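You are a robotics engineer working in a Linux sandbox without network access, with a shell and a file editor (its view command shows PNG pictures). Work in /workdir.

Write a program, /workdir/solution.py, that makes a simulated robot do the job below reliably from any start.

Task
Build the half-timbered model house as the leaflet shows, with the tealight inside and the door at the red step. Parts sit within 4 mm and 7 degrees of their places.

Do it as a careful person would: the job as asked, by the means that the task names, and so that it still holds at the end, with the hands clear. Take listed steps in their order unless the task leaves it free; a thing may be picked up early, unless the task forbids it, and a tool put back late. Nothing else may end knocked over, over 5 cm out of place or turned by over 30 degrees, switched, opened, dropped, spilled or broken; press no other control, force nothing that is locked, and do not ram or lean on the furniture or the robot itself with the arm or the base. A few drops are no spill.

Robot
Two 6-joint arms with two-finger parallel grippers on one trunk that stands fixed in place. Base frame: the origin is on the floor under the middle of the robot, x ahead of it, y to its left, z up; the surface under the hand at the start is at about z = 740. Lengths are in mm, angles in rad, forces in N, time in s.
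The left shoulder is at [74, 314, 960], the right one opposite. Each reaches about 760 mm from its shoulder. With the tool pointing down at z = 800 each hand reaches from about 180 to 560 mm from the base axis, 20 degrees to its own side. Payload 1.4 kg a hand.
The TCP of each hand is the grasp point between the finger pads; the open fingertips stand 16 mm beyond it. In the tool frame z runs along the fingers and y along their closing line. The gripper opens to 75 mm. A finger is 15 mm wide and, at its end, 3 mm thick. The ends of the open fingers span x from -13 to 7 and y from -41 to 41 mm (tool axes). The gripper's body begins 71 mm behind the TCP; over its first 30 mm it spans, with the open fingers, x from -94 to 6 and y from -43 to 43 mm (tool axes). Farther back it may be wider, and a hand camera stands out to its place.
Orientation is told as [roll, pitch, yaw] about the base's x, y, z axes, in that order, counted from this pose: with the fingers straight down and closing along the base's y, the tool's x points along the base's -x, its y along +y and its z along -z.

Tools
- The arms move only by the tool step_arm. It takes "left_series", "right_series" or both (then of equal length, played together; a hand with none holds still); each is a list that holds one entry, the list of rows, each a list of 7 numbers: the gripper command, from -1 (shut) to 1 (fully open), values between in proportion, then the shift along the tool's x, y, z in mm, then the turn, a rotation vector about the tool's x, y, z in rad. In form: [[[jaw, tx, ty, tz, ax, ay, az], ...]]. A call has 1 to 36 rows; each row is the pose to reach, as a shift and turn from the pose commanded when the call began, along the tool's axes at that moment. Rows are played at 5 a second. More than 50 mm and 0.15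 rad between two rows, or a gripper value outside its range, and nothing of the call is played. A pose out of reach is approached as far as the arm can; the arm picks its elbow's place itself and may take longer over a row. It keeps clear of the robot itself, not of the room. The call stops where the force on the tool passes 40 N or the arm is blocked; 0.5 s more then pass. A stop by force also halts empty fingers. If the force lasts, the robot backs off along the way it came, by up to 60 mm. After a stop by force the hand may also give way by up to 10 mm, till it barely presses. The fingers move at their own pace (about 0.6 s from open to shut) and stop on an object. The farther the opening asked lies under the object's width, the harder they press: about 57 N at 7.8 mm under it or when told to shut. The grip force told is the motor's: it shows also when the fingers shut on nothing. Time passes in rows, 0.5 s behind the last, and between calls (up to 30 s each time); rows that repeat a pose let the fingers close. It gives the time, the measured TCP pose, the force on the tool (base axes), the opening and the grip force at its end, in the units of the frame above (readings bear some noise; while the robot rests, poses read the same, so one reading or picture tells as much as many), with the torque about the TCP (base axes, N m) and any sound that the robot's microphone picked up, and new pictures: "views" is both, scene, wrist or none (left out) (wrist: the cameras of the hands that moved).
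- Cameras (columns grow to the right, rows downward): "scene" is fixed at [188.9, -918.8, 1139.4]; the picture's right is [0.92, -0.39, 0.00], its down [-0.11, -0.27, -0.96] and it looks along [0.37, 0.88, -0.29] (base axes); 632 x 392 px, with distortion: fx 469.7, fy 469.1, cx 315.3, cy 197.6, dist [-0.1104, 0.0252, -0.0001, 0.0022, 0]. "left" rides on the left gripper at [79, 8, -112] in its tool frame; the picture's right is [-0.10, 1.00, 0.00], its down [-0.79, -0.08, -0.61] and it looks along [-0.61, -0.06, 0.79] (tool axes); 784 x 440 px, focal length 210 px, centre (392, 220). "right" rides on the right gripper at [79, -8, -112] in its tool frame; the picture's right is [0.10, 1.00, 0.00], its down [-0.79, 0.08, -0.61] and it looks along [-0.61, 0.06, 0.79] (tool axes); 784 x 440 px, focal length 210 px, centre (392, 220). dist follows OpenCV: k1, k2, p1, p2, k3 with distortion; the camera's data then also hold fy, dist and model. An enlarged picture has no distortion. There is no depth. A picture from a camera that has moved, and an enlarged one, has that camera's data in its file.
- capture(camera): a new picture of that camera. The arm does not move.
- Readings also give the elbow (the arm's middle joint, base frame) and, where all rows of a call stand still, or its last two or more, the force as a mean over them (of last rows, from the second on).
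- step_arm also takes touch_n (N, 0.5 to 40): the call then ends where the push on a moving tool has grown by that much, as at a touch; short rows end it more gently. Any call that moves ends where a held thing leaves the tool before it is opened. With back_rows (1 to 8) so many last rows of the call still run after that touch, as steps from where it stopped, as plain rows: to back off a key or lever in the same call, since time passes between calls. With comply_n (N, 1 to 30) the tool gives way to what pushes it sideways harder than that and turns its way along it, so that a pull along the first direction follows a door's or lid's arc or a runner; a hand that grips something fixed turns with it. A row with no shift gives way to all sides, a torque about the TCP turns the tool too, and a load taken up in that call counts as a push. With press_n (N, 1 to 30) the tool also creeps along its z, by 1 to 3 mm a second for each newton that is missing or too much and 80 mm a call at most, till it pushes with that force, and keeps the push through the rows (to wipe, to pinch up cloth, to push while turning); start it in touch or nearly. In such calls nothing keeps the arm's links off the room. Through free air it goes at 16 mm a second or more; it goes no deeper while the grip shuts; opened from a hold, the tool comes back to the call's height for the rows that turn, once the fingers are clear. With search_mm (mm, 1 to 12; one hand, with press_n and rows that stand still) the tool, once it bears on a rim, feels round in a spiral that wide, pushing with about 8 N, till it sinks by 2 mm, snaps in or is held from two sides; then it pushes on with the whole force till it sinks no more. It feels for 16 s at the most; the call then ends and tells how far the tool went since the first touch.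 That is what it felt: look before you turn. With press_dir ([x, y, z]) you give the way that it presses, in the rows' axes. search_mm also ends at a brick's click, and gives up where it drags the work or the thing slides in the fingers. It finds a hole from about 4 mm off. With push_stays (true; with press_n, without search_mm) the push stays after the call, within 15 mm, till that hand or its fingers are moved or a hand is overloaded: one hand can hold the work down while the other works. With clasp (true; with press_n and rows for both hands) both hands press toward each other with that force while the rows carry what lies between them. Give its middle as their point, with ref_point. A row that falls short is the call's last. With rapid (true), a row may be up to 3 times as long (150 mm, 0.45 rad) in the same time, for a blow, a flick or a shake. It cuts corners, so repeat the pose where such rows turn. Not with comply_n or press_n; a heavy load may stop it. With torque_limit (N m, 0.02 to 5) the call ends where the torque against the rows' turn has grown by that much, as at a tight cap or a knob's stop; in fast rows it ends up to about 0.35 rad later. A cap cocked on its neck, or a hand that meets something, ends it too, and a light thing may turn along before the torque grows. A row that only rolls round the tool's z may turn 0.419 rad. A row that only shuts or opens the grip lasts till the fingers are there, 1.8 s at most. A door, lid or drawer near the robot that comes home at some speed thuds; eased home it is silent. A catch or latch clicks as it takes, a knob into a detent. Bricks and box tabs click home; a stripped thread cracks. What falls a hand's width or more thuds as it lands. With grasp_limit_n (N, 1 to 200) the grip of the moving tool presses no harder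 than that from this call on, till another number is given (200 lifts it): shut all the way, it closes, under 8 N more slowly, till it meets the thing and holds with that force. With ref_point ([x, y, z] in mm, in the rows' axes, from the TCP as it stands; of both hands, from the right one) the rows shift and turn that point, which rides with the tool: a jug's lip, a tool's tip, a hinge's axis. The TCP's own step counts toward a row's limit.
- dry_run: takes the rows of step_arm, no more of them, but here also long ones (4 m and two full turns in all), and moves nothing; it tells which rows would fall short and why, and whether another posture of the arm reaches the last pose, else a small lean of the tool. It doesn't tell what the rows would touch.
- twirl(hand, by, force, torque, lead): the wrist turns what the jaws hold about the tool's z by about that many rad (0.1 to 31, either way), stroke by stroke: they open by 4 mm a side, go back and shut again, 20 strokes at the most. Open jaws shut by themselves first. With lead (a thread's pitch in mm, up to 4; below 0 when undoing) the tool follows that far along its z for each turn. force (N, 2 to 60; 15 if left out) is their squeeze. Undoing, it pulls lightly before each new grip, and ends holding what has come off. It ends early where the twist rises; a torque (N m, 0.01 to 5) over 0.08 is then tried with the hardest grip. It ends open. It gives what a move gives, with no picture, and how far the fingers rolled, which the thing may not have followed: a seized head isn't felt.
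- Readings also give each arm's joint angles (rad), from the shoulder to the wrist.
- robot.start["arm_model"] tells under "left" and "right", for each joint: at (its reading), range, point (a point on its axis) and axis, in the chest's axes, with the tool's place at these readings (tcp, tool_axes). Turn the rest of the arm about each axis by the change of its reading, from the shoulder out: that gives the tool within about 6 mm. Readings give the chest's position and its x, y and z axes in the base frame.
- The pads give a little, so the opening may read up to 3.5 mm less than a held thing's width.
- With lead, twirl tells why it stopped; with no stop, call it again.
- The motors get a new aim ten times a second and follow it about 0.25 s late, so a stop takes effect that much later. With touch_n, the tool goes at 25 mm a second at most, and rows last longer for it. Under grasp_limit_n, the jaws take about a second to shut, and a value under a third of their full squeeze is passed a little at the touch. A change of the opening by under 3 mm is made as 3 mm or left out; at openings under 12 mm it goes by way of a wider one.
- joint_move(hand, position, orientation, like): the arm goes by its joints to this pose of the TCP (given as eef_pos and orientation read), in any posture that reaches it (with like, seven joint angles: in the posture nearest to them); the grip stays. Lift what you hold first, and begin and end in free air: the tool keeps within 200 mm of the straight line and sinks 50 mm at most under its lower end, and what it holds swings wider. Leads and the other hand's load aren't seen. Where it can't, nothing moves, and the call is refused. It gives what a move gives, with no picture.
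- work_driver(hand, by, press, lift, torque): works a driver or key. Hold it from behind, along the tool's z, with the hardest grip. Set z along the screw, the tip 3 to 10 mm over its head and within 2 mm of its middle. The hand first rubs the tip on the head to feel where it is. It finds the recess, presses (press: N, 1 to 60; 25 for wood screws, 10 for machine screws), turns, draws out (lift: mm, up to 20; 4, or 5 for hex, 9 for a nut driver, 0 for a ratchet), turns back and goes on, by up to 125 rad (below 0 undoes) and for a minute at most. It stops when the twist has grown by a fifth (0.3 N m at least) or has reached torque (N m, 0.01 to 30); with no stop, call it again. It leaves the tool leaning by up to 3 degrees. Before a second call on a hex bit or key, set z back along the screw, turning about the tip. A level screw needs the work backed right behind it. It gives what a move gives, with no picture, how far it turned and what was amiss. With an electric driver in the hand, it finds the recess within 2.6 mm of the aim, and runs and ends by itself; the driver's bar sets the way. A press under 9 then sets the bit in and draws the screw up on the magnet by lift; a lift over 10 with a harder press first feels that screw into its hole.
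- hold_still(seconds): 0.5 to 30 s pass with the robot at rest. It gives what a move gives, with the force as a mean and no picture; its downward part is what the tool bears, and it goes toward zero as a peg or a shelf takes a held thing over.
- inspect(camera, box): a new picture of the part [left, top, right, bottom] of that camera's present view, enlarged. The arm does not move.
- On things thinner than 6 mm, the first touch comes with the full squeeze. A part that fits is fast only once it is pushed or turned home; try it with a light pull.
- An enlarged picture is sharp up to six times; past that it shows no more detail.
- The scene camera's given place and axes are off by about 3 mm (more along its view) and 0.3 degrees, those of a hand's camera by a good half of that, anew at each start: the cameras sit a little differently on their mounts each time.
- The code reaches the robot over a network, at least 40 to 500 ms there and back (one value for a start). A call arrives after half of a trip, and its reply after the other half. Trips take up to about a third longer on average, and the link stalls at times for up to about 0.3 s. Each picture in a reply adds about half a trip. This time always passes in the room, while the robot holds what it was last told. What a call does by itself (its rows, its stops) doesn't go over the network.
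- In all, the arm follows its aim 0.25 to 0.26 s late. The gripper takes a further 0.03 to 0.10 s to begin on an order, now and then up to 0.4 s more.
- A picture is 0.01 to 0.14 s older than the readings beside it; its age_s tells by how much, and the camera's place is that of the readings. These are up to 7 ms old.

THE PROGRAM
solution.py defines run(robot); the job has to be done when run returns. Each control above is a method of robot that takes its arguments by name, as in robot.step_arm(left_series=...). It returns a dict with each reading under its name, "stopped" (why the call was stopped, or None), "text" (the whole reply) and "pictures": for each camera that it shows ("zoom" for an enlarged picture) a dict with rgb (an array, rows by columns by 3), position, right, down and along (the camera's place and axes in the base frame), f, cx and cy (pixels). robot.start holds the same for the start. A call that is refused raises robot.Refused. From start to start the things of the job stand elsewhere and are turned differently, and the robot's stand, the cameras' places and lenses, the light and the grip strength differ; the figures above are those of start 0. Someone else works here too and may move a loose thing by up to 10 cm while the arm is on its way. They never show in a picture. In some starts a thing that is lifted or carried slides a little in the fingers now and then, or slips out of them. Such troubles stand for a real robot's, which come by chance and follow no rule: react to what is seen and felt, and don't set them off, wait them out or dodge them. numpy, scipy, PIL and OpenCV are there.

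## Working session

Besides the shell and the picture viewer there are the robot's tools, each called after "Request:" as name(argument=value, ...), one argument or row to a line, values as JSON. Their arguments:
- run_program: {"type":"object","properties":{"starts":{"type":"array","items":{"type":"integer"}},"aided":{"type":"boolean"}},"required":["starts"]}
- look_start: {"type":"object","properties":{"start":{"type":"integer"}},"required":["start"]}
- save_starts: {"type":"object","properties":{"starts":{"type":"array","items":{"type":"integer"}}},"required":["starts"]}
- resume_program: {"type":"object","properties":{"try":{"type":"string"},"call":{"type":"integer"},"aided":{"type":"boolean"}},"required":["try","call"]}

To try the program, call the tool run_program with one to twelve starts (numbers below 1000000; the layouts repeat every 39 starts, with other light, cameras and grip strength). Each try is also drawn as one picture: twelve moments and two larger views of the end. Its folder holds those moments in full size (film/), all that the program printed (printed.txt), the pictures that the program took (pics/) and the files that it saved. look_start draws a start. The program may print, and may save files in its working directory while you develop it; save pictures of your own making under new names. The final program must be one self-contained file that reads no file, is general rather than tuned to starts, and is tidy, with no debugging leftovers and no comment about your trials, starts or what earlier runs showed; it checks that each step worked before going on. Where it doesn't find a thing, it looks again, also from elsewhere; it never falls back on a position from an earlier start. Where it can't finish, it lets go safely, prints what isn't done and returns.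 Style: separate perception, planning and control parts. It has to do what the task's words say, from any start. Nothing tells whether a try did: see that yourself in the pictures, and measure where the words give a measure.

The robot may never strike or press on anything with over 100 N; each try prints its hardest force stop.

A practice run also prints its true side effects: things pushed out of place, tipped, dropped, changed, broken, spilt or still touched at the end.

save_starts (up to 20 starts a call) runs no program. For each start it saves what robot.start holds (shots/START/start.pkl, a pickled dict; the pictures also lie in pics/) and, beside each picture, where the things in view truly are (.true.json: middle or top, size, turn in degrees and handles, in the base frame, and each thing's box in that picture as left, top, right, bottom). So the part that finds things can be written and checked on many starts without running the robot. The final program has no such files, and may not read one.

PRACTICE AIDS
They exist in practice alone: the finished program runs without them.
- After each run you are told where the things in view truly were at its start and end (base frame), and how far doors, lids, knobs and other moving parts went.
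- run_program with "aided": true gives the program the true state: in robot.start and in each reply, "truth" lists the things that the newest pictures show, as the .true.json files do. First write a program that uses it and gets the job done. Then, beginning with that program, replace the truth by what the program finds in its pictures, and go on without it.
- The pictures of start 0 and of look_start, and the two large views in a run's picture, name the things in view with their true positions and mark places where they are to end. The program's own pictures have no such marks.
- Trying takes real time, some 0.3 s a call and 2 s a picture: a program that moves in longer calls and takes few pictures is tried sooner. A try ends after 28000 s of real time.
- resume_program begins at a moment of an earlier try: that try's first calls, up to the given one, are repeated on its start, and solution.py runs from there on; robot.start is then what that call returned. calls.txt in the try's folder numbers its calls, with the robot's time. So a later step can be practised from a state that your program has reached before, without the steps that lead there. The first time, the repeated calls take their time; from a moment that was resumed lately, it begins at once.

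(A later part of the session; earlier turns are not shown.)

```bash
cd /workdir && cat src/80_job.py src/65_crew.py src/60_control.py
```

```text
# ======================================================================
# The job: the leaflet's steps in their order, and what to do when one goes wrong
# ======================================================================

MOST_SITE_STEPS, MOST_STROKES = 16, 8
MOST_STEPS, MOST_SETBACKS = 30, 10  # for one part


class Job:
    def __init__(self, robot):
        self.crew = Crew(robot)
        self.world, self.planner = self.crew.world, self.crew.planner
        self.lookout = Lookout(self.crew)
        self.builder = Builder(self.crew, self.lookout)
        self.plinth, self.setbacks = self.world.things[0], 0
        self.goals = [(kind, Goal(self.plinth, place, kind.depth, True)) for step in LEAFLET for kind, place in step]

    def open_goals(self):
        filled = [(thing.kind, thing.seat.place) for thing in self.world.things if thing.built]
        return [(kind, goal) for kind, goal in self.goals
                if not any(other is kind and gap(place, goal.place)[0] < 1 for other, place in filled)]

    def attempt(self, step, *arguments):
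        """Does a step; after trouble, finds out where things are."""
        lost = None
        try:
            return step(*arguments)
        except Trouble as trouble:
            print(f"Setback: {trouble}.")
            self.setbacks += 1
            if isinstance(trouble, Missing):
                lost = trouble.thing
        for hand in self.world.hands:
            if self.crew.held(hand) and not self.builder.has_grip(hand):
                lost = self.crew.held(hand)
        return lost and self.attempt(self.lookout.search, lost)

    def carry_out(self, move):
        if isinstance(move, Shove):
            self.builder.shove(move)
        elif isinstance(move, Raking):
            self.builder.take(move.post, move.taking)
            for _ in range(MOST_STROKES):
                if not (shove := plan_fetch(self.planner, move.thing, Pusher(move.taking.hand, move.post.kind, move.post.place))):
                    break
                self.builder.shove(shove)
                self.builder.check_grip(move.taking.hand)
        else:
            self.builder.take(move.thing, move.taking)
            self.builder.set_down(move.thing, move.setting)

    def put_away(self, goals=()):
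        """Sets down a part that is still in a hand: at one of the goals, or else on a rest. Tells whether there was one."""
        for hand in self.world.hands:
            if thing := self.crew.held(hand):
                standing = self.planner.standing()
                choices = [[each for kind, goal in goals if kind is thing.kind for each in goal.variants(kind)],
                           self.planner.rests_for(thing, standing),
                           *(self.planner.table_rests(thing.kind, standing, turn) for turn in (*thing.kind.falls, np.eye(3)))]
                settings = (self.planner.setting_for(hand, thing, each) for each in choices[np.clip(thing.fumbles - 2, 0, 2):])
                if not (setting := next(filter(None, settings), None)):
                    raise Trouble(f"there is no way to set the {thing.kind.name} down")
                self.builder.set_down(thing, setting)
                return True
        return False

    def bring_plinth_nearer(self):
        """Does the next move toward a site where the arms reach the whole house; tells whether it is there."""
        if not self.plinth.known:
            raise Missing(self.plinth)
        if self.put_away():
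            return False
        move, site = plan_site(self.planner, self.plinth)
        self.crew.choose_waiting(site)
        if move:
            self.carry_out(move)
        return move is None

    def advance(self, kind, goals):
        """Does the next move toward having a part of this kind built in."""
        if self.put_away([(kind, goal) for goal in goals]):
            return
        things = [thing for thing in self.world.things if thing.kind is kind and not thing.built]
        for thing in [self.plinth] + things:
            if not thing.known:
                raise Missing(base_of(thing))
        if not (move := plan_move(self.planner, things, goals)):
            raise Trouble(f"there is no way to build the {kind.name} in")
        self.carry_out(move)

    def build(self):
        for _ in range(MOST_SITE_STEPS):
            if self.attempt(self.bring_plinth_nearer):
                break
        steps, least = 0, np.inf
        while left := self.open_goals():
            if len(left) < least:
                steps, self.setbacks, least = 0, 0, len(left)
            if steps >= MOST_STEPS or self.setbacks >= MOST_SETBACKS:
                break
            kind, steps = left[0][0], steps + 1
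            self.attempt(self.advance, kind, [goal for each, goal in left if each is kind])

    def finish(self):
        for _ in range(4):
            self.attempt(self.put_away)
        for hand in self.world.hands:
            self.attempt(self.crew.step_aside, hand)
        left = self.open_goals()
        print("Not built in: " + ", ".join(kind.name for kind, _ in left) + "." if left else "The house is built.")


def run(robot):
    cv2.setNumThreads(1)
    job = Job(robot)
    job.lookout.survey()
    job.build()
    job.finish()
# ======================================================================
# Control: both arms, and their ways through free air
# ======================================================================


class Crew:
    def __init__(self, robot):
        self.world = world = World()
        self.arms = {hand: Arm(robot, world, hand) for hand in map(world.add_hand, ("left", "right"))}
        self.cameras = {hand: Camera(arm) for hand, arm in self.arms.items()}
        self.planner, self.rng = Planner(world), np.random.default_rng(1)

    def other(self, hand):
        return self.world.hands[1 - self.world.hands.index(hand)]

    def held(self, hand):
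        return next(iter(self.world.riders(hand)), None)

    def cover(self, hand, opening=None):
        """Points that stand for the hand and what it holds."""
        movers = hand_bodies(hand.opening) + ([] if opening is None else hand_bodies(opening)[:2])
        return cover_of(movers + [(thing.kind.hull, thing.place) for thing in self.world.riders(hand)])

    def go_to(self, hand, joints, opening=None):
        room = self.planner.room(hand, other_joints=[self.other(hand).joints])
        corners, dip = room.route(hand.joints, joints, self.cover(hand, opening), self.rng)
        if dip > TRAVEL_GAP / 2:
            raise Trouble(f"the {hand.name} arm has no clear way")
        self.arms[hand].travel(corners, opening)

    def step_aside(self, hand):
        """Sends a hand to where it waits and watches."""
        if np.abs(hand.joints - self.planner.waiting[hand]).max() > 0.1:
            self.go_to(hand, self.planner.waiting[hand], None if self.held(hand) else FULL_OPENING)

    def make_way_for(self, hand):
        """Has the other hand step aside; if this one is in its way, this one goes first."""
        try:
            self.step_aside(self.other(hand))
        except Trouble:
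            self.step_aside(hand)
            self.step_aside(self.other(hand))

    def post_watcher(self, hand, thing, setting):
        """Has the other hand look at a held part's goal from the side that this hand's camera can't see."""
        watcher, goal = self.other(hand), setting.goal
        tool = goal.pose @ inverse(thing.place)
        postures = [hand.joints] + [joints_for(each, hand.side) for each in (tool, shifted(tool, setting.retreat.corners[-1]))]
        room = self.planner.room(watcher, other_joints=postures)
        screens = [Body(each.kind.hull, each.pose) for each in self.world.things if each.built]
        screens += [Body(shape, shifted(tool, goal.depth * goal.way_out) @ inner) for shape, inner in hand_bodies(hand.opening)[2:]]
        points = apply(shifted(goal.pose, (goal.depth + ENTRY_GAP) * goal.way_out), self.rng.choice(thing.kind.hull.cover, 10))
        joints = watching_joints(room, points, tool[:3, 1], screens, self.rng)
        if joints is not None:
            with contextlib.suppress(Trouble):
                self.go_to(watcher, joints)

    def choose_waiting(self, house):
        for hand in self.world.hands:
            joints = waiting_joints(self.planner.room(hand), house, np.random.default_rng(0))
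            self.planner.waiting[hand] = self.planner.waiting[hand] if joints is None else joints

    @contextlib.contextmanager
    def way_out(self, hand, *tools):
        """On trouble in close quarters, the hand backs out through these poses."""
        try:
            yield
        except Trouble:
            with contextlib.suppress(Trouble):
                self.arms[hand].glide(*tools)
            raise
# ======================================================================
# Control: moving the soft arms along planned ways
# ======================================================================

ROW_SHIFT, ROW_TURN, MOST_ROWS = 44.0, 0.13, 36
STIFFNESS = np.array([76.0, 80.0, 70.0, 10.5, 10.0, 10.0]) * 1000  # N mm for one rad
FRICTION = np.array([4.5, 15.0, 9.0, 5.0, 9.0, 8.0]) / 1000  # how far a joint lags its command
SHAKE = np.array([6.0, 16.0, -13.0, 8.0, 10.0, 8.0]) / 1000  # just frees every joint
DYING_SHAKE = np.array([2.2, -2.0, 1.8, -1.6, 1.4, -1.2, 1.0, 0.0])[:, None] * SHAKE
STRAIGHT_ELBOW = 0.34
STRETCHED = 0.8  # from this angle of the shoulder on, the arm swings for a while after a move
HARDEST_PUSH, DRAG_PRESS = 14.0, 4.5


class Trouble(Exception):
    """A step didn't go as planned."""


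class Missing(Trouble):
    def __init__(self, thing):
        super().__init__(f"the {thing.kind.name} isn't where it was")
        self.thing = thing


def read_pose(reply, name):
    return pose(reply[name + "_eef_pos"], Rotation.from_euler("xyz", reply[name + "_orientation"]).as_matrix() @ FINGERS_DOWN)


def paced(path, side, pace):
    """Picks rows from a dense path of joint angles, easing in and out; at pace 1 they are the longest allowed."""
    tools = forward(path, side)
    shifts = np.linalg.norm(np.diff(tools[:, :3, 3], axis=0), axis=1)
    turns = np.linalg.norm(np.diff(tools[:, :3, :3], axis=0), axis=(1, 2)) * ROOT_HALF
    effort = np.r_[0, np.cumsum(np.maximum(shifts / ROW_SHIFT, turns / ROW_TURN) + 1e-9)]
    for count in itertools.count(1):
        steps = np.minimum(pace, 0.35 * np.minimum(np.arange(1, count + 1), np.arange(count, 0, -1)))
        if steps.sum() >= effort[-1]:
            marks = np.cumsum(steps) / steps.sum() * effort[-1]
            return np.stack([np.interp(marks, effort, column) for column in path.T], 1)


def against_friction(start, rows):
    """Leads each joint by its lag, in the direction in which it is about to move."""
    before, after = np.vstack([start, start, rows])[:len(rows)], np.vstack([rows, rows[-1], rows[-1]])[2:]
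    return rows + FRICTION * np.clip((after - before) / (0.3 * FRICTION), -1, 1)


def push_lead(joints, side, force, point=(0, 0, 0)):
    """How far the commands have to lead the joints for a point on the tool to push with a force."""
    lever = forward(joints, side)[:3, :3] @ point
    return tool_jacobian(joints, side).T @ np.r_[force, np.cross(lever, force)] / STIFFNESS


class Arm:
    """Commands one arm. Rows are joint angles as the motors read them; poses are true ones."""

    def __init__(self, robot, world, hand):
        self.robot, self.world, self.hand = robot, world, hand
        self.command, self.command_known, self.resting = None, False, True
        self.jaw, self.support = FULL_OPENING, 0.4 * UP  # the force that makes up for the arm's sag
        self.take_in(robot.start)

    def take_in(self, reply):
        name = self.hand.name
        self.posture = reply[name + "_joint angles"]
        self.world.take_readings(self.hand, joints_for(read_pose(reply, name), self.hand.side), reply[name + "_width"])

    def take_command(self):
        """Makes the present pose the commanded one, from which all rows count."""
        self.command = forward(self.hand.read_joints, self.hand.side)
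        angles = Rotation.from_matrix(self.command[:3, :3] @ FINGERS_DOWN).as_euler("xyz")
        with contextlib.suppress(self.robot.Refused):
            self.take_in(self.robot.joint_move(hand=self.hand.name, position=self.command[:3, 3].tolist(),
                                               orientation=angles.tolist(), like=self.posture))
            self.command_known = True

    def send(self, tools, jaws, **options):
        """Has the tool go through poses as they are read, in as few calls as the limits allow."""
        while tools:
            series, last = [], self.command
            while tools and len(series) < MOST_ROWS and gap(self.command, last)[1] < 2.4:
                share = 1 / max(1.0, *np.divide(gap(last, tools[0]), (49.0, 0.147)))
                self.jaw = jaws[0] if share < 1 else jaws.pop(0)
                last = blend(last, tools[0], share) if share < 1 else tools.pop(0)
                series.append([float(2 * self.jaw / FULL_OPENING - 1), *pose_twist(inverse(self.command) @ last).tolist()])
            try:
                reply = self.robot.step_arm(**{self.hand.name + "_series": [series]}, **options)
            except self.robot.Refused as refusal:
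                raise Trouble(f"a move of the {self.hand.name} arm was refused: {refusal}") from None
            self.command = last
            self.take_in(reply)
            self.resting = self.hand.joints[1] < STRETCHED and np.linalg.norm(reply[self.hand.name + "_force"]) < 4
            if reply["stopped"] or "out of reach" in reply["text"]:
                self.command, self.command_known = read_pose(reply, self.hand.name), False
                raise Trouble(f"the {self.hand.name} arm stopped: {reply['stopped'] or 'out of reach'}")

    def come_to_rest(self):
        """Waits till the arm has stopped swinging, since a picture is older than its readings."""
        for _ in range(6):
            if not self.resting:
                before = self.hand.pose
                self.take_in(self.robot.hold_still(seconds=0.5))
                self.resting = gap(before, self.hand.pose)[0] < 1.0

    def play(self, rows, jaws=None):
        if not self.command_known:
            self.take_command()
        side, force = self.hand.side, self.support + UP * sum(thing.kind.weight for thing in self.world.riders(self.hand))
        rows = np.array([row + push_lead(row, side, force) for row in rows])
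        rows[:, 2] = np.maximum(rows[:, 2], STRAIGHT_ELBOW)
        self.send(list(forward(rows, side)), [self.jaw] * len(rows) if jaws is None else jaws)

    def rows_for(self, tools):
        rows = self.hand.reading_for(joints_for(tools, self.hand.side))
        if joint_room(rows).min() < -0.05:
            raise Trouble(f"the {self.hand.name} arm can't reach that far")
        return rows

    def travel(self, corners, opening=None):
        """Follows a path of true joint angles through free air."""
        path = np.vstack([np.linspace(a, b, 40) for a, b in zip(corners, corners[1:])])
        rows = paced(self.hand.reading_for(path), self.hand.side, 1.0)
        rows = np.vstack([against_friction(self.hand.read_joints, rows), rows[-1]])
        half = len(rows) // 2
        self.play(rows, [self.jaw] * half + [self.jaw if opening is None else opening] * (len(rows) - half))

    def straight_rows(self, tools, pace):
        rows, at = [], self.hand.pose
        for tool in tools:
            path = self.rows_for(np.array([blend(at, tool, share) for share in np.linspace(0, 1, 12)]))
            rows.append(against_friction(path[0], paced(path, self.hand.side, pace)))
            at = tool
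        return np.vstack(rows), path[-1]

    def glide(self, *tools, pace=0.35):
        """Moves the tool along straight lines."""
        rows, end = self.straight_rows(tools, pace)
        self.play(np.vstack([rows, rows[-1], end]))

    def settle(self, tool, point=(0, 0, 0), within=1.0, pace=0.35, tries=3):
        """Brings a point on the tool to rest at its place, shaking the joints free of their friction."""
        rows, end = self.straight_rows([tool], pace)
        for attempt in range(tries):
            lead_in = rows if attempt == 0 and gap(self.hand.pose, tool)[0] > 6 else np.zeros((0, 6))
            self.play(np.vstack([lead_in, end + DYING_SHAKE]))
            miss = apply(tool, point) - apply(self.hand.pose, point)
            self.support = np.clip(self.support + 0.05 * miss.clip(-3, 3), -2, 2)
            if np.linalg.norm(miss) < within:
                break

    def press(self, tools, forces, point=(0, 0, 0)):
        """Goes through poses and pushes, one for each row, with shaking joints."""
        rows = self.rows_for(np.array(tools)) + [push_lead(self.hand.joints, self.hand.side, force, point) for force in forces]
        self.play(np.vstack([rows + 1.3 * SHAKE * (-1.0) ** np.arange(len(rows))[:, None], rows[-1]]))

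    def push(self, tools, tip, force, down):
        """Pushes a load along a path with a point of the tool, and fits the force to how far that lags."""
        self.press([blend(self.hand.pose, tools[0], share) for share in (0.3, 0.6, 0.9, 1, 1)],
                   np.outer([0, 0.2, 0.5, 0.8, 1], -down * UP), tip)
        applied = 0.0
        for before, tool in zip(tools, tools[1:]):
            way = unit((tool - before)[:3, 3] * (1, 1, 0))
            shares = np.linspace(0, 1, 4 + int(abs(force - applied) / 2))[1:]
            self.press([blend(before, tool, share) for share in shares],
                       np.outer(applied + shares * (force - applied), way) - down * UP, tip)
            lag = (apply(tool, tip) - apply(self.hand.pose, tip)) @ way
            applied, force = force, np.clip(force + 0.08 * np.clip(lag, -15, 15), 0, HARDEST_PUSH)

    def drag(self, tools, tip):
        """Presses a point of the tool on a thing and draws it along a path, briskly so that the point doesn't creep."""
        self.press([blend(self.hand.pose, tools[0], share) for share in (0.3, 0.6, 0.9, 1, 1, 1)],
                   np.outer([0, 0.2, 0.4, 0.6, 0.8, 1], -DRAG_PRESS * UP), tip)
        first, *path = self.rows_for(tools[::2])
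        force = DRAG_PRESS * (0.5 * unit((tools[-1] - tools[0])[:3, 3] * (1, 1, 0)) - UP)
        rows = against_friction(first, np.array(path)) + [push_lead(row, self.hand.side, force, tip) for row in path]
        self.play(np.vstack([rows, rows[-1]]))

    def relax(self):
        self.play([self.hand.read_joints] * 2)

    def set_jaw(self, opening, **options):
        """Opens or shuts the fingers while the arm stays as it is."""
        self.send([self.command] * 2, [opening] * 2, **options)
```

```bash
cd /workdir && cat src/55_plan.py
```

```text
# ======================================================================
# Planning: which hand takes a part how, and the ways to and from it
# ======================================================================

LEANS = np.r_[-70:-40:5, -40:40:10, 40:71:5] * DEG
SIDE_LEANS = np.r_[-90, -80, 80, 90] * DEG  # for parts that can come to lie on a side
SLACK_TURNS = np.array([-45, -30, -15, 15, 30, 45]) * DEG  # the closing fingers turn a loose part
SLACK_TILTS = np.array([-9, -6, -3, 3, 6, 9]) * DEG  # a racked part gives way in its slot
REGRASP_COST = 2.5
OUT_OF_REACH = 12.0  # what a place costs at which a hand can't work
ENTRY_GAP = 3.0
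HAND_CORNERS = np.vstack([PALM.corners, CAMERA_MOUNT.corners])


class Goal:
    """A pose for a part on a support (None: the table), which guides it over the given depth."""

    def __init__(self, support, place, depth, final=False):
        self.support, self.place, self.depth, self.final = support, place, depth, final

    @property
    def pose(self):
        return self.place if self.support is None else self.support.pose @ self.place

    @property
    def way_out(self):
        return self.pose[:3, 2] if self.depth else UP

    def variants(self, kind):
        return [Goal(self.support, self.place @ turn, self.depth, self.final) for turn in kind.turns]


class Grips:
    """Ways to hold a kind of part: the tool's poses in the part's frame, with widths and costs."""

    def __init__(self, kind):
        rows = [(point, angle - np.pi / 2 + flip, lean, width, cost)
                for point, angle, width, cost in kind.holds for flip in (0, np.pi)
                for lean in np.r_[LEANS, SIDE_LEANS if kind.falls and width > 10 else []]]
        self.pads, rolls, leans, self.widths, self.costs = (np.array(column, float) for column in zip(*rows))
        turns = rot_z(rolls) @ rot_y(leans) @ FINGERS_DOWN
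        self.tools = pose(self.pads - PAD * turns[:, :, 2], turns)
        self.bearings = np.unique(np.round(np.c_[rolls, leans], 3), axis=0, return_inverse=True)[1].ravel()
        self.makeshift = self.costs >= MAKESHIFT
        self.usual = (np.round(leans / DEG) % 10 == 0) & (self.costs < 0.39)
        self.plain = self.usual & (np.round(leans / DEG) % 20 == 0) & (np.round(rolls / DEG) % 45 == 0)
        self.costs += 0.7 * np.minimum(np.abs(leans) / (45 * DEG), 1.6) ** 2


grips_for = functools.cache(Grips)


def guided_depth(thing):
    """How far a thing has to be drawn out of where it is."""
    if thing.support is None:
        return 0.0
    return thing.kind.depth if thing.support.kind is PLINTH else RACK_DEPTH


def slack_turns(kind):
    """The angles by which the closing fingers may have to turn a loose part, with their costs."""
    return [(0.0, 0.0)] + [(angle, 1.5 + 4.2 * (abs(angle) / kind.slack) ** 1.4) for angle in SLACK_TURNS if abs(angle) < kind.slack + DEG]


def posture_costs(hand, tools, margin=0.0):
    """The cost of reaching each tool pose; infinite where the arm can't."""
    q = joints_for(tools, hand.side)
    costs = np.full(q.shape[:-1], np.inf)
    near = joint_room(q) > -0.12
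    q = q[near]
    room = joint_room(q - hand.error_at(q)) - margin
    costs[near] = np.where(room > 0, 1.5 * np.maximum(1 - room / 0.4, 0) ** 2 + 0.4 * (q[:, 4] - np.pi / 2) ** 2, np.inf)
    return costs


def free_height(depth):
    """About how far a part that is guided over this depth has to rise to be carried off."""
    return depth + (45 if depth > 50 else 18)


def station_costs(room, tools, ways, depth):
    """Rough costs of working at these tool poses, with a part that is guided along the ways."""
    costs = posture_costs(room.hand, shifted(tools, ways * free_height(depth)))
    near = np.isfinite(costs)
    corners = apply(tools[near], HAND_CORNERS)
    clear = (corners[..., 2] - look_up(room.heights, corners)).min(-1) > 0
    clear &= room.link_headroom(chain(joints_for(tools[near], room.hand.side), room.hand.side)[0]) > -8
    costs[near] = np.where(clear, (costs[near] + posture_costs(room.hand, tools[near])) / 2, np.inf)
    return costs


def costs_at_rests(room, kind, rests, wanted, slack=0.0):
    """Rough costs of working at each rest with each of the wanted grips."""
    places = np.reshape([rest.pose for rest in rests], (-1, 1, 4, 4))
    places = pose(places[..., :3, 3], rot_z(slack) @ places[..., :3, :3])
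    return station_costs(room, places @ grips_for(kind).tools[wanted], UP, 0)


def least_at_rests(rooms, kind, rests, grip_costs):
    """The least rough cost at each rest, given what each grip costs with each hand."""
    return np.hstack([costs_at_rests(room, kind, rests, np.isfinite(costs)) + costs[np.isfinite(costs)]
                      for room, costs in zip(rooms, grip_costs)]).min(1, initial=np.inf)


class Leg:
    """Corners of a way from a station into free air, as shifts of the tool, and the hand's opening on it."""

    def __init__(self, cost=np.inf, corners=(), opening=FULL_OPENING):
        self.cost, self.corners, self.opening = cost, corners, opening


def empty_leg(room, part, tool, openings, stick=()):
    """The best way for the hand, bare or with a stick, to a part that stands in the room, or away from it."""
    across = tool[:3, 1]
    upward = UP if stick else unit(UP - across * across[2])
    directions = [-tool[:3, 2]] + ([upward] if upward @ tool[:3, 2] > -0.97 else [])
    best, crowded = Leg(), room.including(part)
    for (opening, cost), direction in itertools.product(openings, directions):
        bodies = hand_bodies(opening)
        ends, rest = bodies[:2] + list(stick), bodies[2:]
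        way = cost < best.cost and crowded.way_to_free_air(tool, np.zeros(3), direction, cover_of(ends + rest), 30)
        if not way:
            continue
        tools = shifted(tool, way[0][1::2])
        cost += np.linalg.norm(way[0][-1]) / 400
        cost += room.tightness(min(room.floor_clearance(rest, tools), clearance(rest, tools, crowded.bodies)), 3.5)
        if cost < best.cost and min(room.floor_clearance(ends, tools) + room.allowance, clearance(ends, tools, [part])) > 0.4:
            cost += room.tightness(clearance(ends, tools, room.bodies), 2.0)
            if cost < best.cost:
                best = Leg(cost, [way[0][-1]], opening)
    return best


def laden_leg(room, kind, grip, width, tool, depth):
    """The best way for a hand with a part in it between free air and the part's seat."""
    held = [(kind.hull, inverse(grip))]
    movers = hand_bodies(width)
    out = (tool @ inverse(grip))[:3, 2] if depth else UP
    home = unit((arm_base(room.hand.side) - tool[:3, 3]) * [1, 1, 0])
    guided = out * (depth + ENTRY_GAP)
    for cost, direction in ((0.0, out), (0.2, unit(UP + 0.5 * home)), (0.4, unit(UP + 1.5 * home))):
        way = room.way_to_free_air(tool, guided, direction, cover_of(movers + held), 10)
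        if not way:
            continue
        offsets, entry = way
        tools = shifted(tool, offsets)
        if cost and clearance(held, tools[entry + 1::2], room.bodies) < 1.2:
            continue
        cost += room.tightness(min(room.floor_clearance(movers[2:], tools[:1]), clearance(movers[2:], tools[::2], room.bodies)), 3.5)
        cost += room.tightness(clearance(movers[:2], tools[::2], room.bodies), 2.0)
        if np.isfinite(cost):
            return Leg(cost, [guided, offsets[-1]], width)
    return Leg()


class Taking:
    """A hand takes a part: the grip that it ends with, and the tool's pose on the part as it lies."""

    def __init__(self, room, kind, place, depth, grip, station, width, cost):
        self.hand, self.grip, self.station, self.width = room.hand, grip, station, width
        tool = place @ station
        slack = gap(grip, station)[1]
        gaps = (FULL_OPENING,) if slack > 12 * DEG else (24, 14)
        self.approach = empty_leg(room, Body(kind.hull, place), tool,
                                  [(min(width + extra, FULL_OPENING), 0.6 * k) for k, extra in enumerate(gaps)])
        self.lift = laden_leg(room, kind, grip, width, tool, depth) if np.isfinite(self.approach.cost) else Leg()
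        self.cost = cost + self.approach.cost + self.lift.cost


class Setting:
    """A hand sets a part down at a goal."""

    def __init__(self, room, kind, goal, grip, width, cost=0.0):
        self.hand, self.goal, self.grip = room.hand, goal, grip
        tool = goal.pose @ grip
        self.entry = laden_leg(room, kind, grip, width, tool, goal.depth)
        openings = [(min(width + extra, FULL_OPENING), 0.4 * k) for k, extra in enumerate((18, 11))]
        self.retreat = empty_leg(room, Body(kind.hull, goal.pose), tool, openings) if np.isfinite(self.entry.cost) else Leg()
        self.cost = cost + self.entry.cost + self.retreat.cost


class Takings:
    """All ways for one hand to take a part that lies at a given pose, checked only when asked for."""

    def __init__(self, room, kind, place, depth, slack=True):
        self.room, self.kind, self.place, self.depth = room, kind, place, depth
        self.grips = grips = grips_for(kind)
        tweaks = [(rot_exp(place[2, :3] * angle), cost) for angle, cost in slack_turns(kind) if slack and depth == 0 or not angle]
        if slack and depth == RACK_DEPTH:
            along = np.cross(grips.tools[:, :3, 1], UP)
            tweaks += [(Rotation.from_rotvec(along * angle).as_matrix(), 0.3 + (angle / (4.5 * DEG)) ** 2) for angle in SLACK_TILTS]
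        self.stations = np.array([turned_about(grips.tools, grips.pads, turn) for turn, _ in tweaks])
        self.rough = station_costs(room, place @ self.stations, place[:3, 2] if depth else UP, depth)
        self.rough += grips.costs + np.array([cost for _, cost in tweaks])[:, None]
        self.costs = self.rough.min(0)
        self.checked = {}

    def check(self, number):
        """The best real taking with this grip; its cost replaces the rough one."""
        if number not in self.checked:
            grips = self.grips
            tries = [Taking(self.room, self.kind, self.place, self.depth, grips.tools[number], self.stations[k, number],
                            grips.widths[number], self.rough[k, number])
                     for k in np.argsort(self.rough[:, number])[:2] if np.isfinite(self.rough[k, number])]
            self.checked[number] = min(tries, key=lambda each: each.cost)
            self.costs[number] = self.checked[number].cost
        return self.checked[number]

    def least_cost(self, most=6):
        for _ in range(most):
            if np.isinf(self.costs.min()) or self.costs.argmin() in self.checked:
                break
            self.check(self.costs.argmin())
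        return min((each.cost for each in self.checked.values()), default=np.inf)

    def narrowed(self):
        """Drops all grips but some of different bearings that pass the check, and gives the costs."""
        costs, bearings = np.full_like(self.costs, np.inf), set()
        for number in np.argsort(self.costs)[:np.isfinite(self.costs).sum()]:
            if len(bearings) == 20 or len(self.checked) > (70 if self.place[2, 2] > 0.99 else 400):
                break
            if self.grips.bearings[number] not in bearings and np.isfinite(self.check(number).cost):
                costs[number] = self.costs[number]
                bearings.add(self.grips.bearings[number])
        self.costs = costs
        return costs


class Settings:
    """All ways for one hand to set a part down at a goal, checked only when asked for."""

    def __init__(self, room, kind, goal, wanted=slice(None)):
        self.room, self.kind, self.goals, self.grips = room, kind, goal.variants(kind), grips_for(kind)
        tools = np.array([each.pose for each in self.goals])[:, None] @ self.grips.tools[wanted]
        self.costs = np.full((len(self.goals), len(self.grips.tools)), np.inf)
        self.costs[:, wanted] = station_costs(room, tools, goal.way_out, goal.depth)
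        self.costs[:, self.grips.makeshift & goal.final] = np.inf
        self.checked = {}

    def check(self, turn, number):
        if (turn, number) not in self.checked:
            self.checked[turn, number] = Setting(self.room, self.kind, self.goals[turn], self.grips.tools[number],
                                                 self.grips.widths[number], self.costs[turn, number])
            self.costs[turn, number] = self.checked[turn, number].cost
        return self.checked[turn, number]

    def narrowed(self):
        """Drops all grips but some of different bearings that pass the check, and gives the least cost of each."""
        totals, costs, bearings = self.costs + self.grips.costs, np.full_like(self.costs, np.inf), set()
        for turn, number in zip(*np.unravel_index(np.argsort(totals, None)[:np.isfinite(totals).sum()], totals.shape)):
            if len(bearings) == 20 or len(self.checked) > 70:
                break
            if self.grips.bearings[number] not in bearings and np.isfinite(self.check(turn, number).cost):
                costs[turn, number] = self.costs[turn, number]
                bearings.add(self.grips.bearings[number])
        self.costs = costs
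        return costs.min(0)


class Transfer:
    def __init__(self, taking=None, setting=None):
        self.taking, self.setting, self.thing = taking, setting, None
        self.cost = np.inf if taking is None else taking.cost + setting.cost


def rough_cost(pairs):
    return min((takings.costs + settings.costs).min() for takings, settings in pairs)


def best_transfer(pairs, most=60, limit=np.inf):
    """The cheapest transfer among pairs of takings and settings of the same hand."""
    best = Transfer()
    for _ in range(most):
        totals = [takings.costs + settings.costs for takings, settings in pairs]
        pick = int(np.argmin([total.min() for total in totals]))
        if totals[pick].min() >= min(best.cost - 0.5, limit):
            break
        (takings, settings), (turn, number) = pairs[pick], np.unravel_index(totals[pick].argmin(), totals[pick].shape)
        if np.isfinite(takings.check(number).cost):
            best = min(best, Transfer(takings.check(number), settings.check(turn, number)), key=lambda each: each.cost)
    return best


class Planner:
    def __init__(self, world):
        self.world, self.ground, self.rng = world, None, np.random.default_rng(0)
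        self.waiting = {}  # for each hand, the joint angles at which it waits while the other works
        self.allowance = 0.0

    def standing(self, without=()):
        """The robot's stand and the things, but for some; those in a hand or lost don't count."""
        return [Body(STAND, np.eye(4))] + [Body(thing.kind.hull, thing.pose) for thing in self.world.things
                                           if thing not in without and thing.support not in self.world.hands and thing.known]

    def loose_parts(self):
        return [thing for thing in self.world.things if thing.support is None and thing.known and thing.kind.holds]

    def free_table(self, bodies, overhang):
        """How far each cell of the map lies from these bodies, from foreign things and from the table's edge."""
        return np.minimum(distance_within(Room(None, self.ground.heights, bodies).heights <= TABLE_Z),
                          self.ground.inland + overhang)

    def room(self, hand, without=(), other_joints=()):
        """The room for one hand, without some things; the other arm waits, or stands in each of the given postures."""
        other, = (each for each in self.world.hands if each is not hand)
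        bodies = self.standing(without) + [Body(PILLAR, pose(arm_base(other.side)))]
        movers = [(HAND_BERTH, np.eye(4))] + [(thing.kind.hull, thing.place) for thing in self.world.riders(other)]
        for joints in other_joints or [self.waiting[other]]:
            points, _, tool = chain(joints, other.side)
            bodies += [Body(shape, tool @ inner) for shape, inner in movers]
            bodies += [Body(LINK_BERTH, pose(centre)) for centre in link_balls(points)]
        return Room(hand, self.ground.heights, bodies, allowance=self.allowance)

    def takings(self, thing):
        return [Takings(self.room(hand, [thing]), thing.kind, thing.pose, guided_depth(thing)) for hand in self.world.hands]

    @staticmethod
    def pairs(all_takings, goal):
        return [(takings, Settings(takings.room, takings.kind, goal, np.isfinite(takings.costs))) for takings in all_takings]

    def next_transfer(self, things, goals):
        """Which of the like things to move next, toward which of the goals, and how; None if there is no way."""
        kind, takings = things[0].kind, [self.takings(thing) for thing in things]
        pairs = [[self.pairs(each, goal) for goal in goals] for each in takings]
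        to_take = [min(OUT_OF_REACH, *(each.costs.min() for each in both)) for both in takings]
        to_set = [min(OUT_OF_REACH, *((Settings(each.room, kind, goal).costs + each.grips.costs).min() for each in takings[0]))
                  for goal in goals]
        rough = np.minimum([[rough_cost(each) for each in row] for row in pairs], np.add.outer(to_take, to_set) + 2 * REGRASP_COST)
        matched = sorted(zip(*linear_sum_assignment(rough ** 2)), key=lambda match: rough[match])
        best = Transfer()
        for i, j in matched:
            transfer = best_transfer(pairs[i][j], limit=best.cost)
            if transfer.cost < best.cost:
                best, transfer.thing = transfer, things[i]
            if best.cost < 2 * REGRASP_COST:
                return best
        others = sorted(set(np.ndindex(rough.shape)) - set(matched), key=lambda match: rough[match])
        for i, j in matched + others[:4] * (best.thing is None):
            transfer = best_transfer(pairs[i][j])
            cost, transfer = min((transfer.cost, transfer), self.regrasp(things[i], takings[i], goals[j], best.cost), key=lambda each: each[0])
            if cost < best.cost:
                transfer.thing = things[i]
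                return transfer
        return best if best.thing else None

    def rests_for(self, thing, bodies):
        """Goals at which a part can be left for a new grip: in a rack, upright on the table, or lying as it has fallen."""
        kind, loose = thing.kind, thing.support is None
        racks = [(rack, place) for rack in self.world.things for racked, place in RACKED.get(rack.kind, ())
                 if np.allclose(racked.hull.high[:2], kind.hull.high[:2]) and kind.depth == racked.depth]
        turns = np.arange(0, 4, 1 if kind.stand else 2) * np.pi / 2
        rests = [Goal(rack, place @ pose(rotation=rot_z(turn)), RACK_DEPTH) for rack, place in racks for turn in turns
                 if all(gap(rider.place, place)[0] > 15 for rider in self.world.riders(rack) if rider is not thing)]
        if not racks or loose and not kind.stand:
            rests += self.table_rests(kind, bodies)
        if loose and thing.pose[2, 2] < 0.9 and kind.falls:
            sides = [fall @ turn[:3, :3] for fall in kind.falls for turn in kind.turns]
            rests += self.table_rests(kind, bodies, max(sides, key=lambda side: side[2] @ thing.pose[2, :3]))
        return rests

    def table_rests(self, kind, bodies, turn=np.eye(3)):
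        """Free spots on the table, with as many in a narrow nook as in a like patch of open room."""
        free, count = self.free_table(bodies, 3), 80000
        places = pose(self.rng.uniform((200, -620, 0), (720, 620, 0), (count, 3)), rot_z(self.rng.uniform(-np.pi, np.pi, count)))
        places = places @ kind.lying(turn, TABLE_Z)
        places = places[look_up(free, apply(places, kind.hull.solids[0].corners)).min(1) > 15]
        _, patches, crowds = np.unique(np.round(spot_of(places) / 50), return_inverse=True, return_counts=True)
        places = places[np.argsort(self.rng.random(len(places)) * crowds[patches])[:3000]]
        return [Goal(None, place, 0.0) for place in places[look_up(free, apply(places, kind.hull.cover)).min(1) > 15]]

    def shortlist(self, costs, count):
        """The numbers of some low costs: the lowest first, and then more and more widely picked ones."""
        luck = self.rng.gumbel(size=len(costs))
        picks = np.concatenate([np.argsort(costs - weight * luck)[:count // 3] for weight in (0, 0.3, 1)])
        return [number for number in dict.fromkeys(picks) if np.isfinite(costs[number])]

    def regrasp(self, thing, takings, goal, limit=np.inf):
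        """The cost of reaching a goal by way of one rest, or else of a few, and the transfer to the first."""
        kind, rests = thing.kind, self.rests_for(thing, self.standing([thing]))
        grips, rooms = grips_for(kind), [each.room for each in takings]
        finals = [Settings(room, kind, goal) for room in rooms]
        there = least_at_rests(rooms, kind, rests, [each.narrowed() for each in takings])
        onward = least_at_rests(rooms, kind, rests, [each.narrowed() + grips.costs for each in finals]) + REGRASP_COST
        best = limit, Transfer()
        for k in self.shortlist(there + onward, 18):
            if there[k] + onward[k] < best[0] - 1.5:
                first = best_transfer(self.pairs(takings, rests[k]), 12)
                second = [(Takings(each.room, kind, rests[k].pose, rests[k].depth, False), each) for each in finals]
                if first.cost < best[0]:
                    onward[k] = REGRASP_COST + best_transfer(second, 20).cost
                    best = min(best, (first.cost + onward[k], first), key=lambda each: each[0])
        if np.isinf(best[0]) and np.isfinite(there).any() and np.isfinite(onward).any():
            links = [np.hstack([costs_at_rests(room, kind, rests, grips.usual, angle) + grips.costs[grips.usual] / 2 for room in rooms])
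                     + cost for angle, cost in slack_turns(kind)]
            leaving, coming = np.min(links, 0), links[0]
            onward = (leaving + (coming + onward[:, None]).min(0)).min(1) + REGRASP_COST
            for _ in range(2):
                onward = np.minimum(onward, (leaving + (coming + onward[:, None]).min(0)).min(1) + REGRASP_COST)
            for k in self.shortlist(there + onward, 45):
                first = best_transfer(self.pairs(takings, rests[k]), 12)
                if np.isfinite(first.cost):
                    return first.cost + onward[k], first
        return best

    def clearing(self, thing, kept_free):
        """A transfer that takes a part off some room that is needed, to where it is easy to take again."""
        kind, takings = thing.kind, self.takings(thing)
        grips, rests = grips_for(kind), self.rests_for(thing, self.standing([thing]) + kept_free)
        later = [each.room.including(kept_free[-1]) for each in takings]
        there = least_at_rests([each.room for each in takings], kind, rests, [each.narrowed() for each in takings])
        again = least_at_rests(later, kind, rests, [np.where(grips.plain, grips.costs, np.inf)] * 2)
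        best = Transfer()
        for k in self.shortlist(there + np.minimum(again, 8), 12):
            transfer = best_transfer(self.pairs(takings, rests[k]), 12)
            if transfer.cost < best.cost:
                transfer.cost += min(Takings(room, kind, transfer.setting.goal.pose, 0.0, False).least_cost() for room in later)
                best = min(best, transfer, key=lambda each: each.cost)
        best.thing = thing
        return best if np.isfinite(best.cost) else None

    def setting_for(self, hand, thing, goals):
        """The best way to set down a held thing as it now sits in the fingers."""
        room, grip = self.room(hand), inverse(thing.place)
        costs = np.array([station_costs(room, (goal.pose @ grip)[None], goal.way_out, goal.depth)[0] for goal in goals])
        tries = [Setting(room, thing.kind, goals[k], grip, hand.opening, costs[k]) for k in self.shortlist(costs, 24)]
        return min((each for each in tries if np.isfinite(each.cost)), key=lambda each: each.cost, default=None)
```

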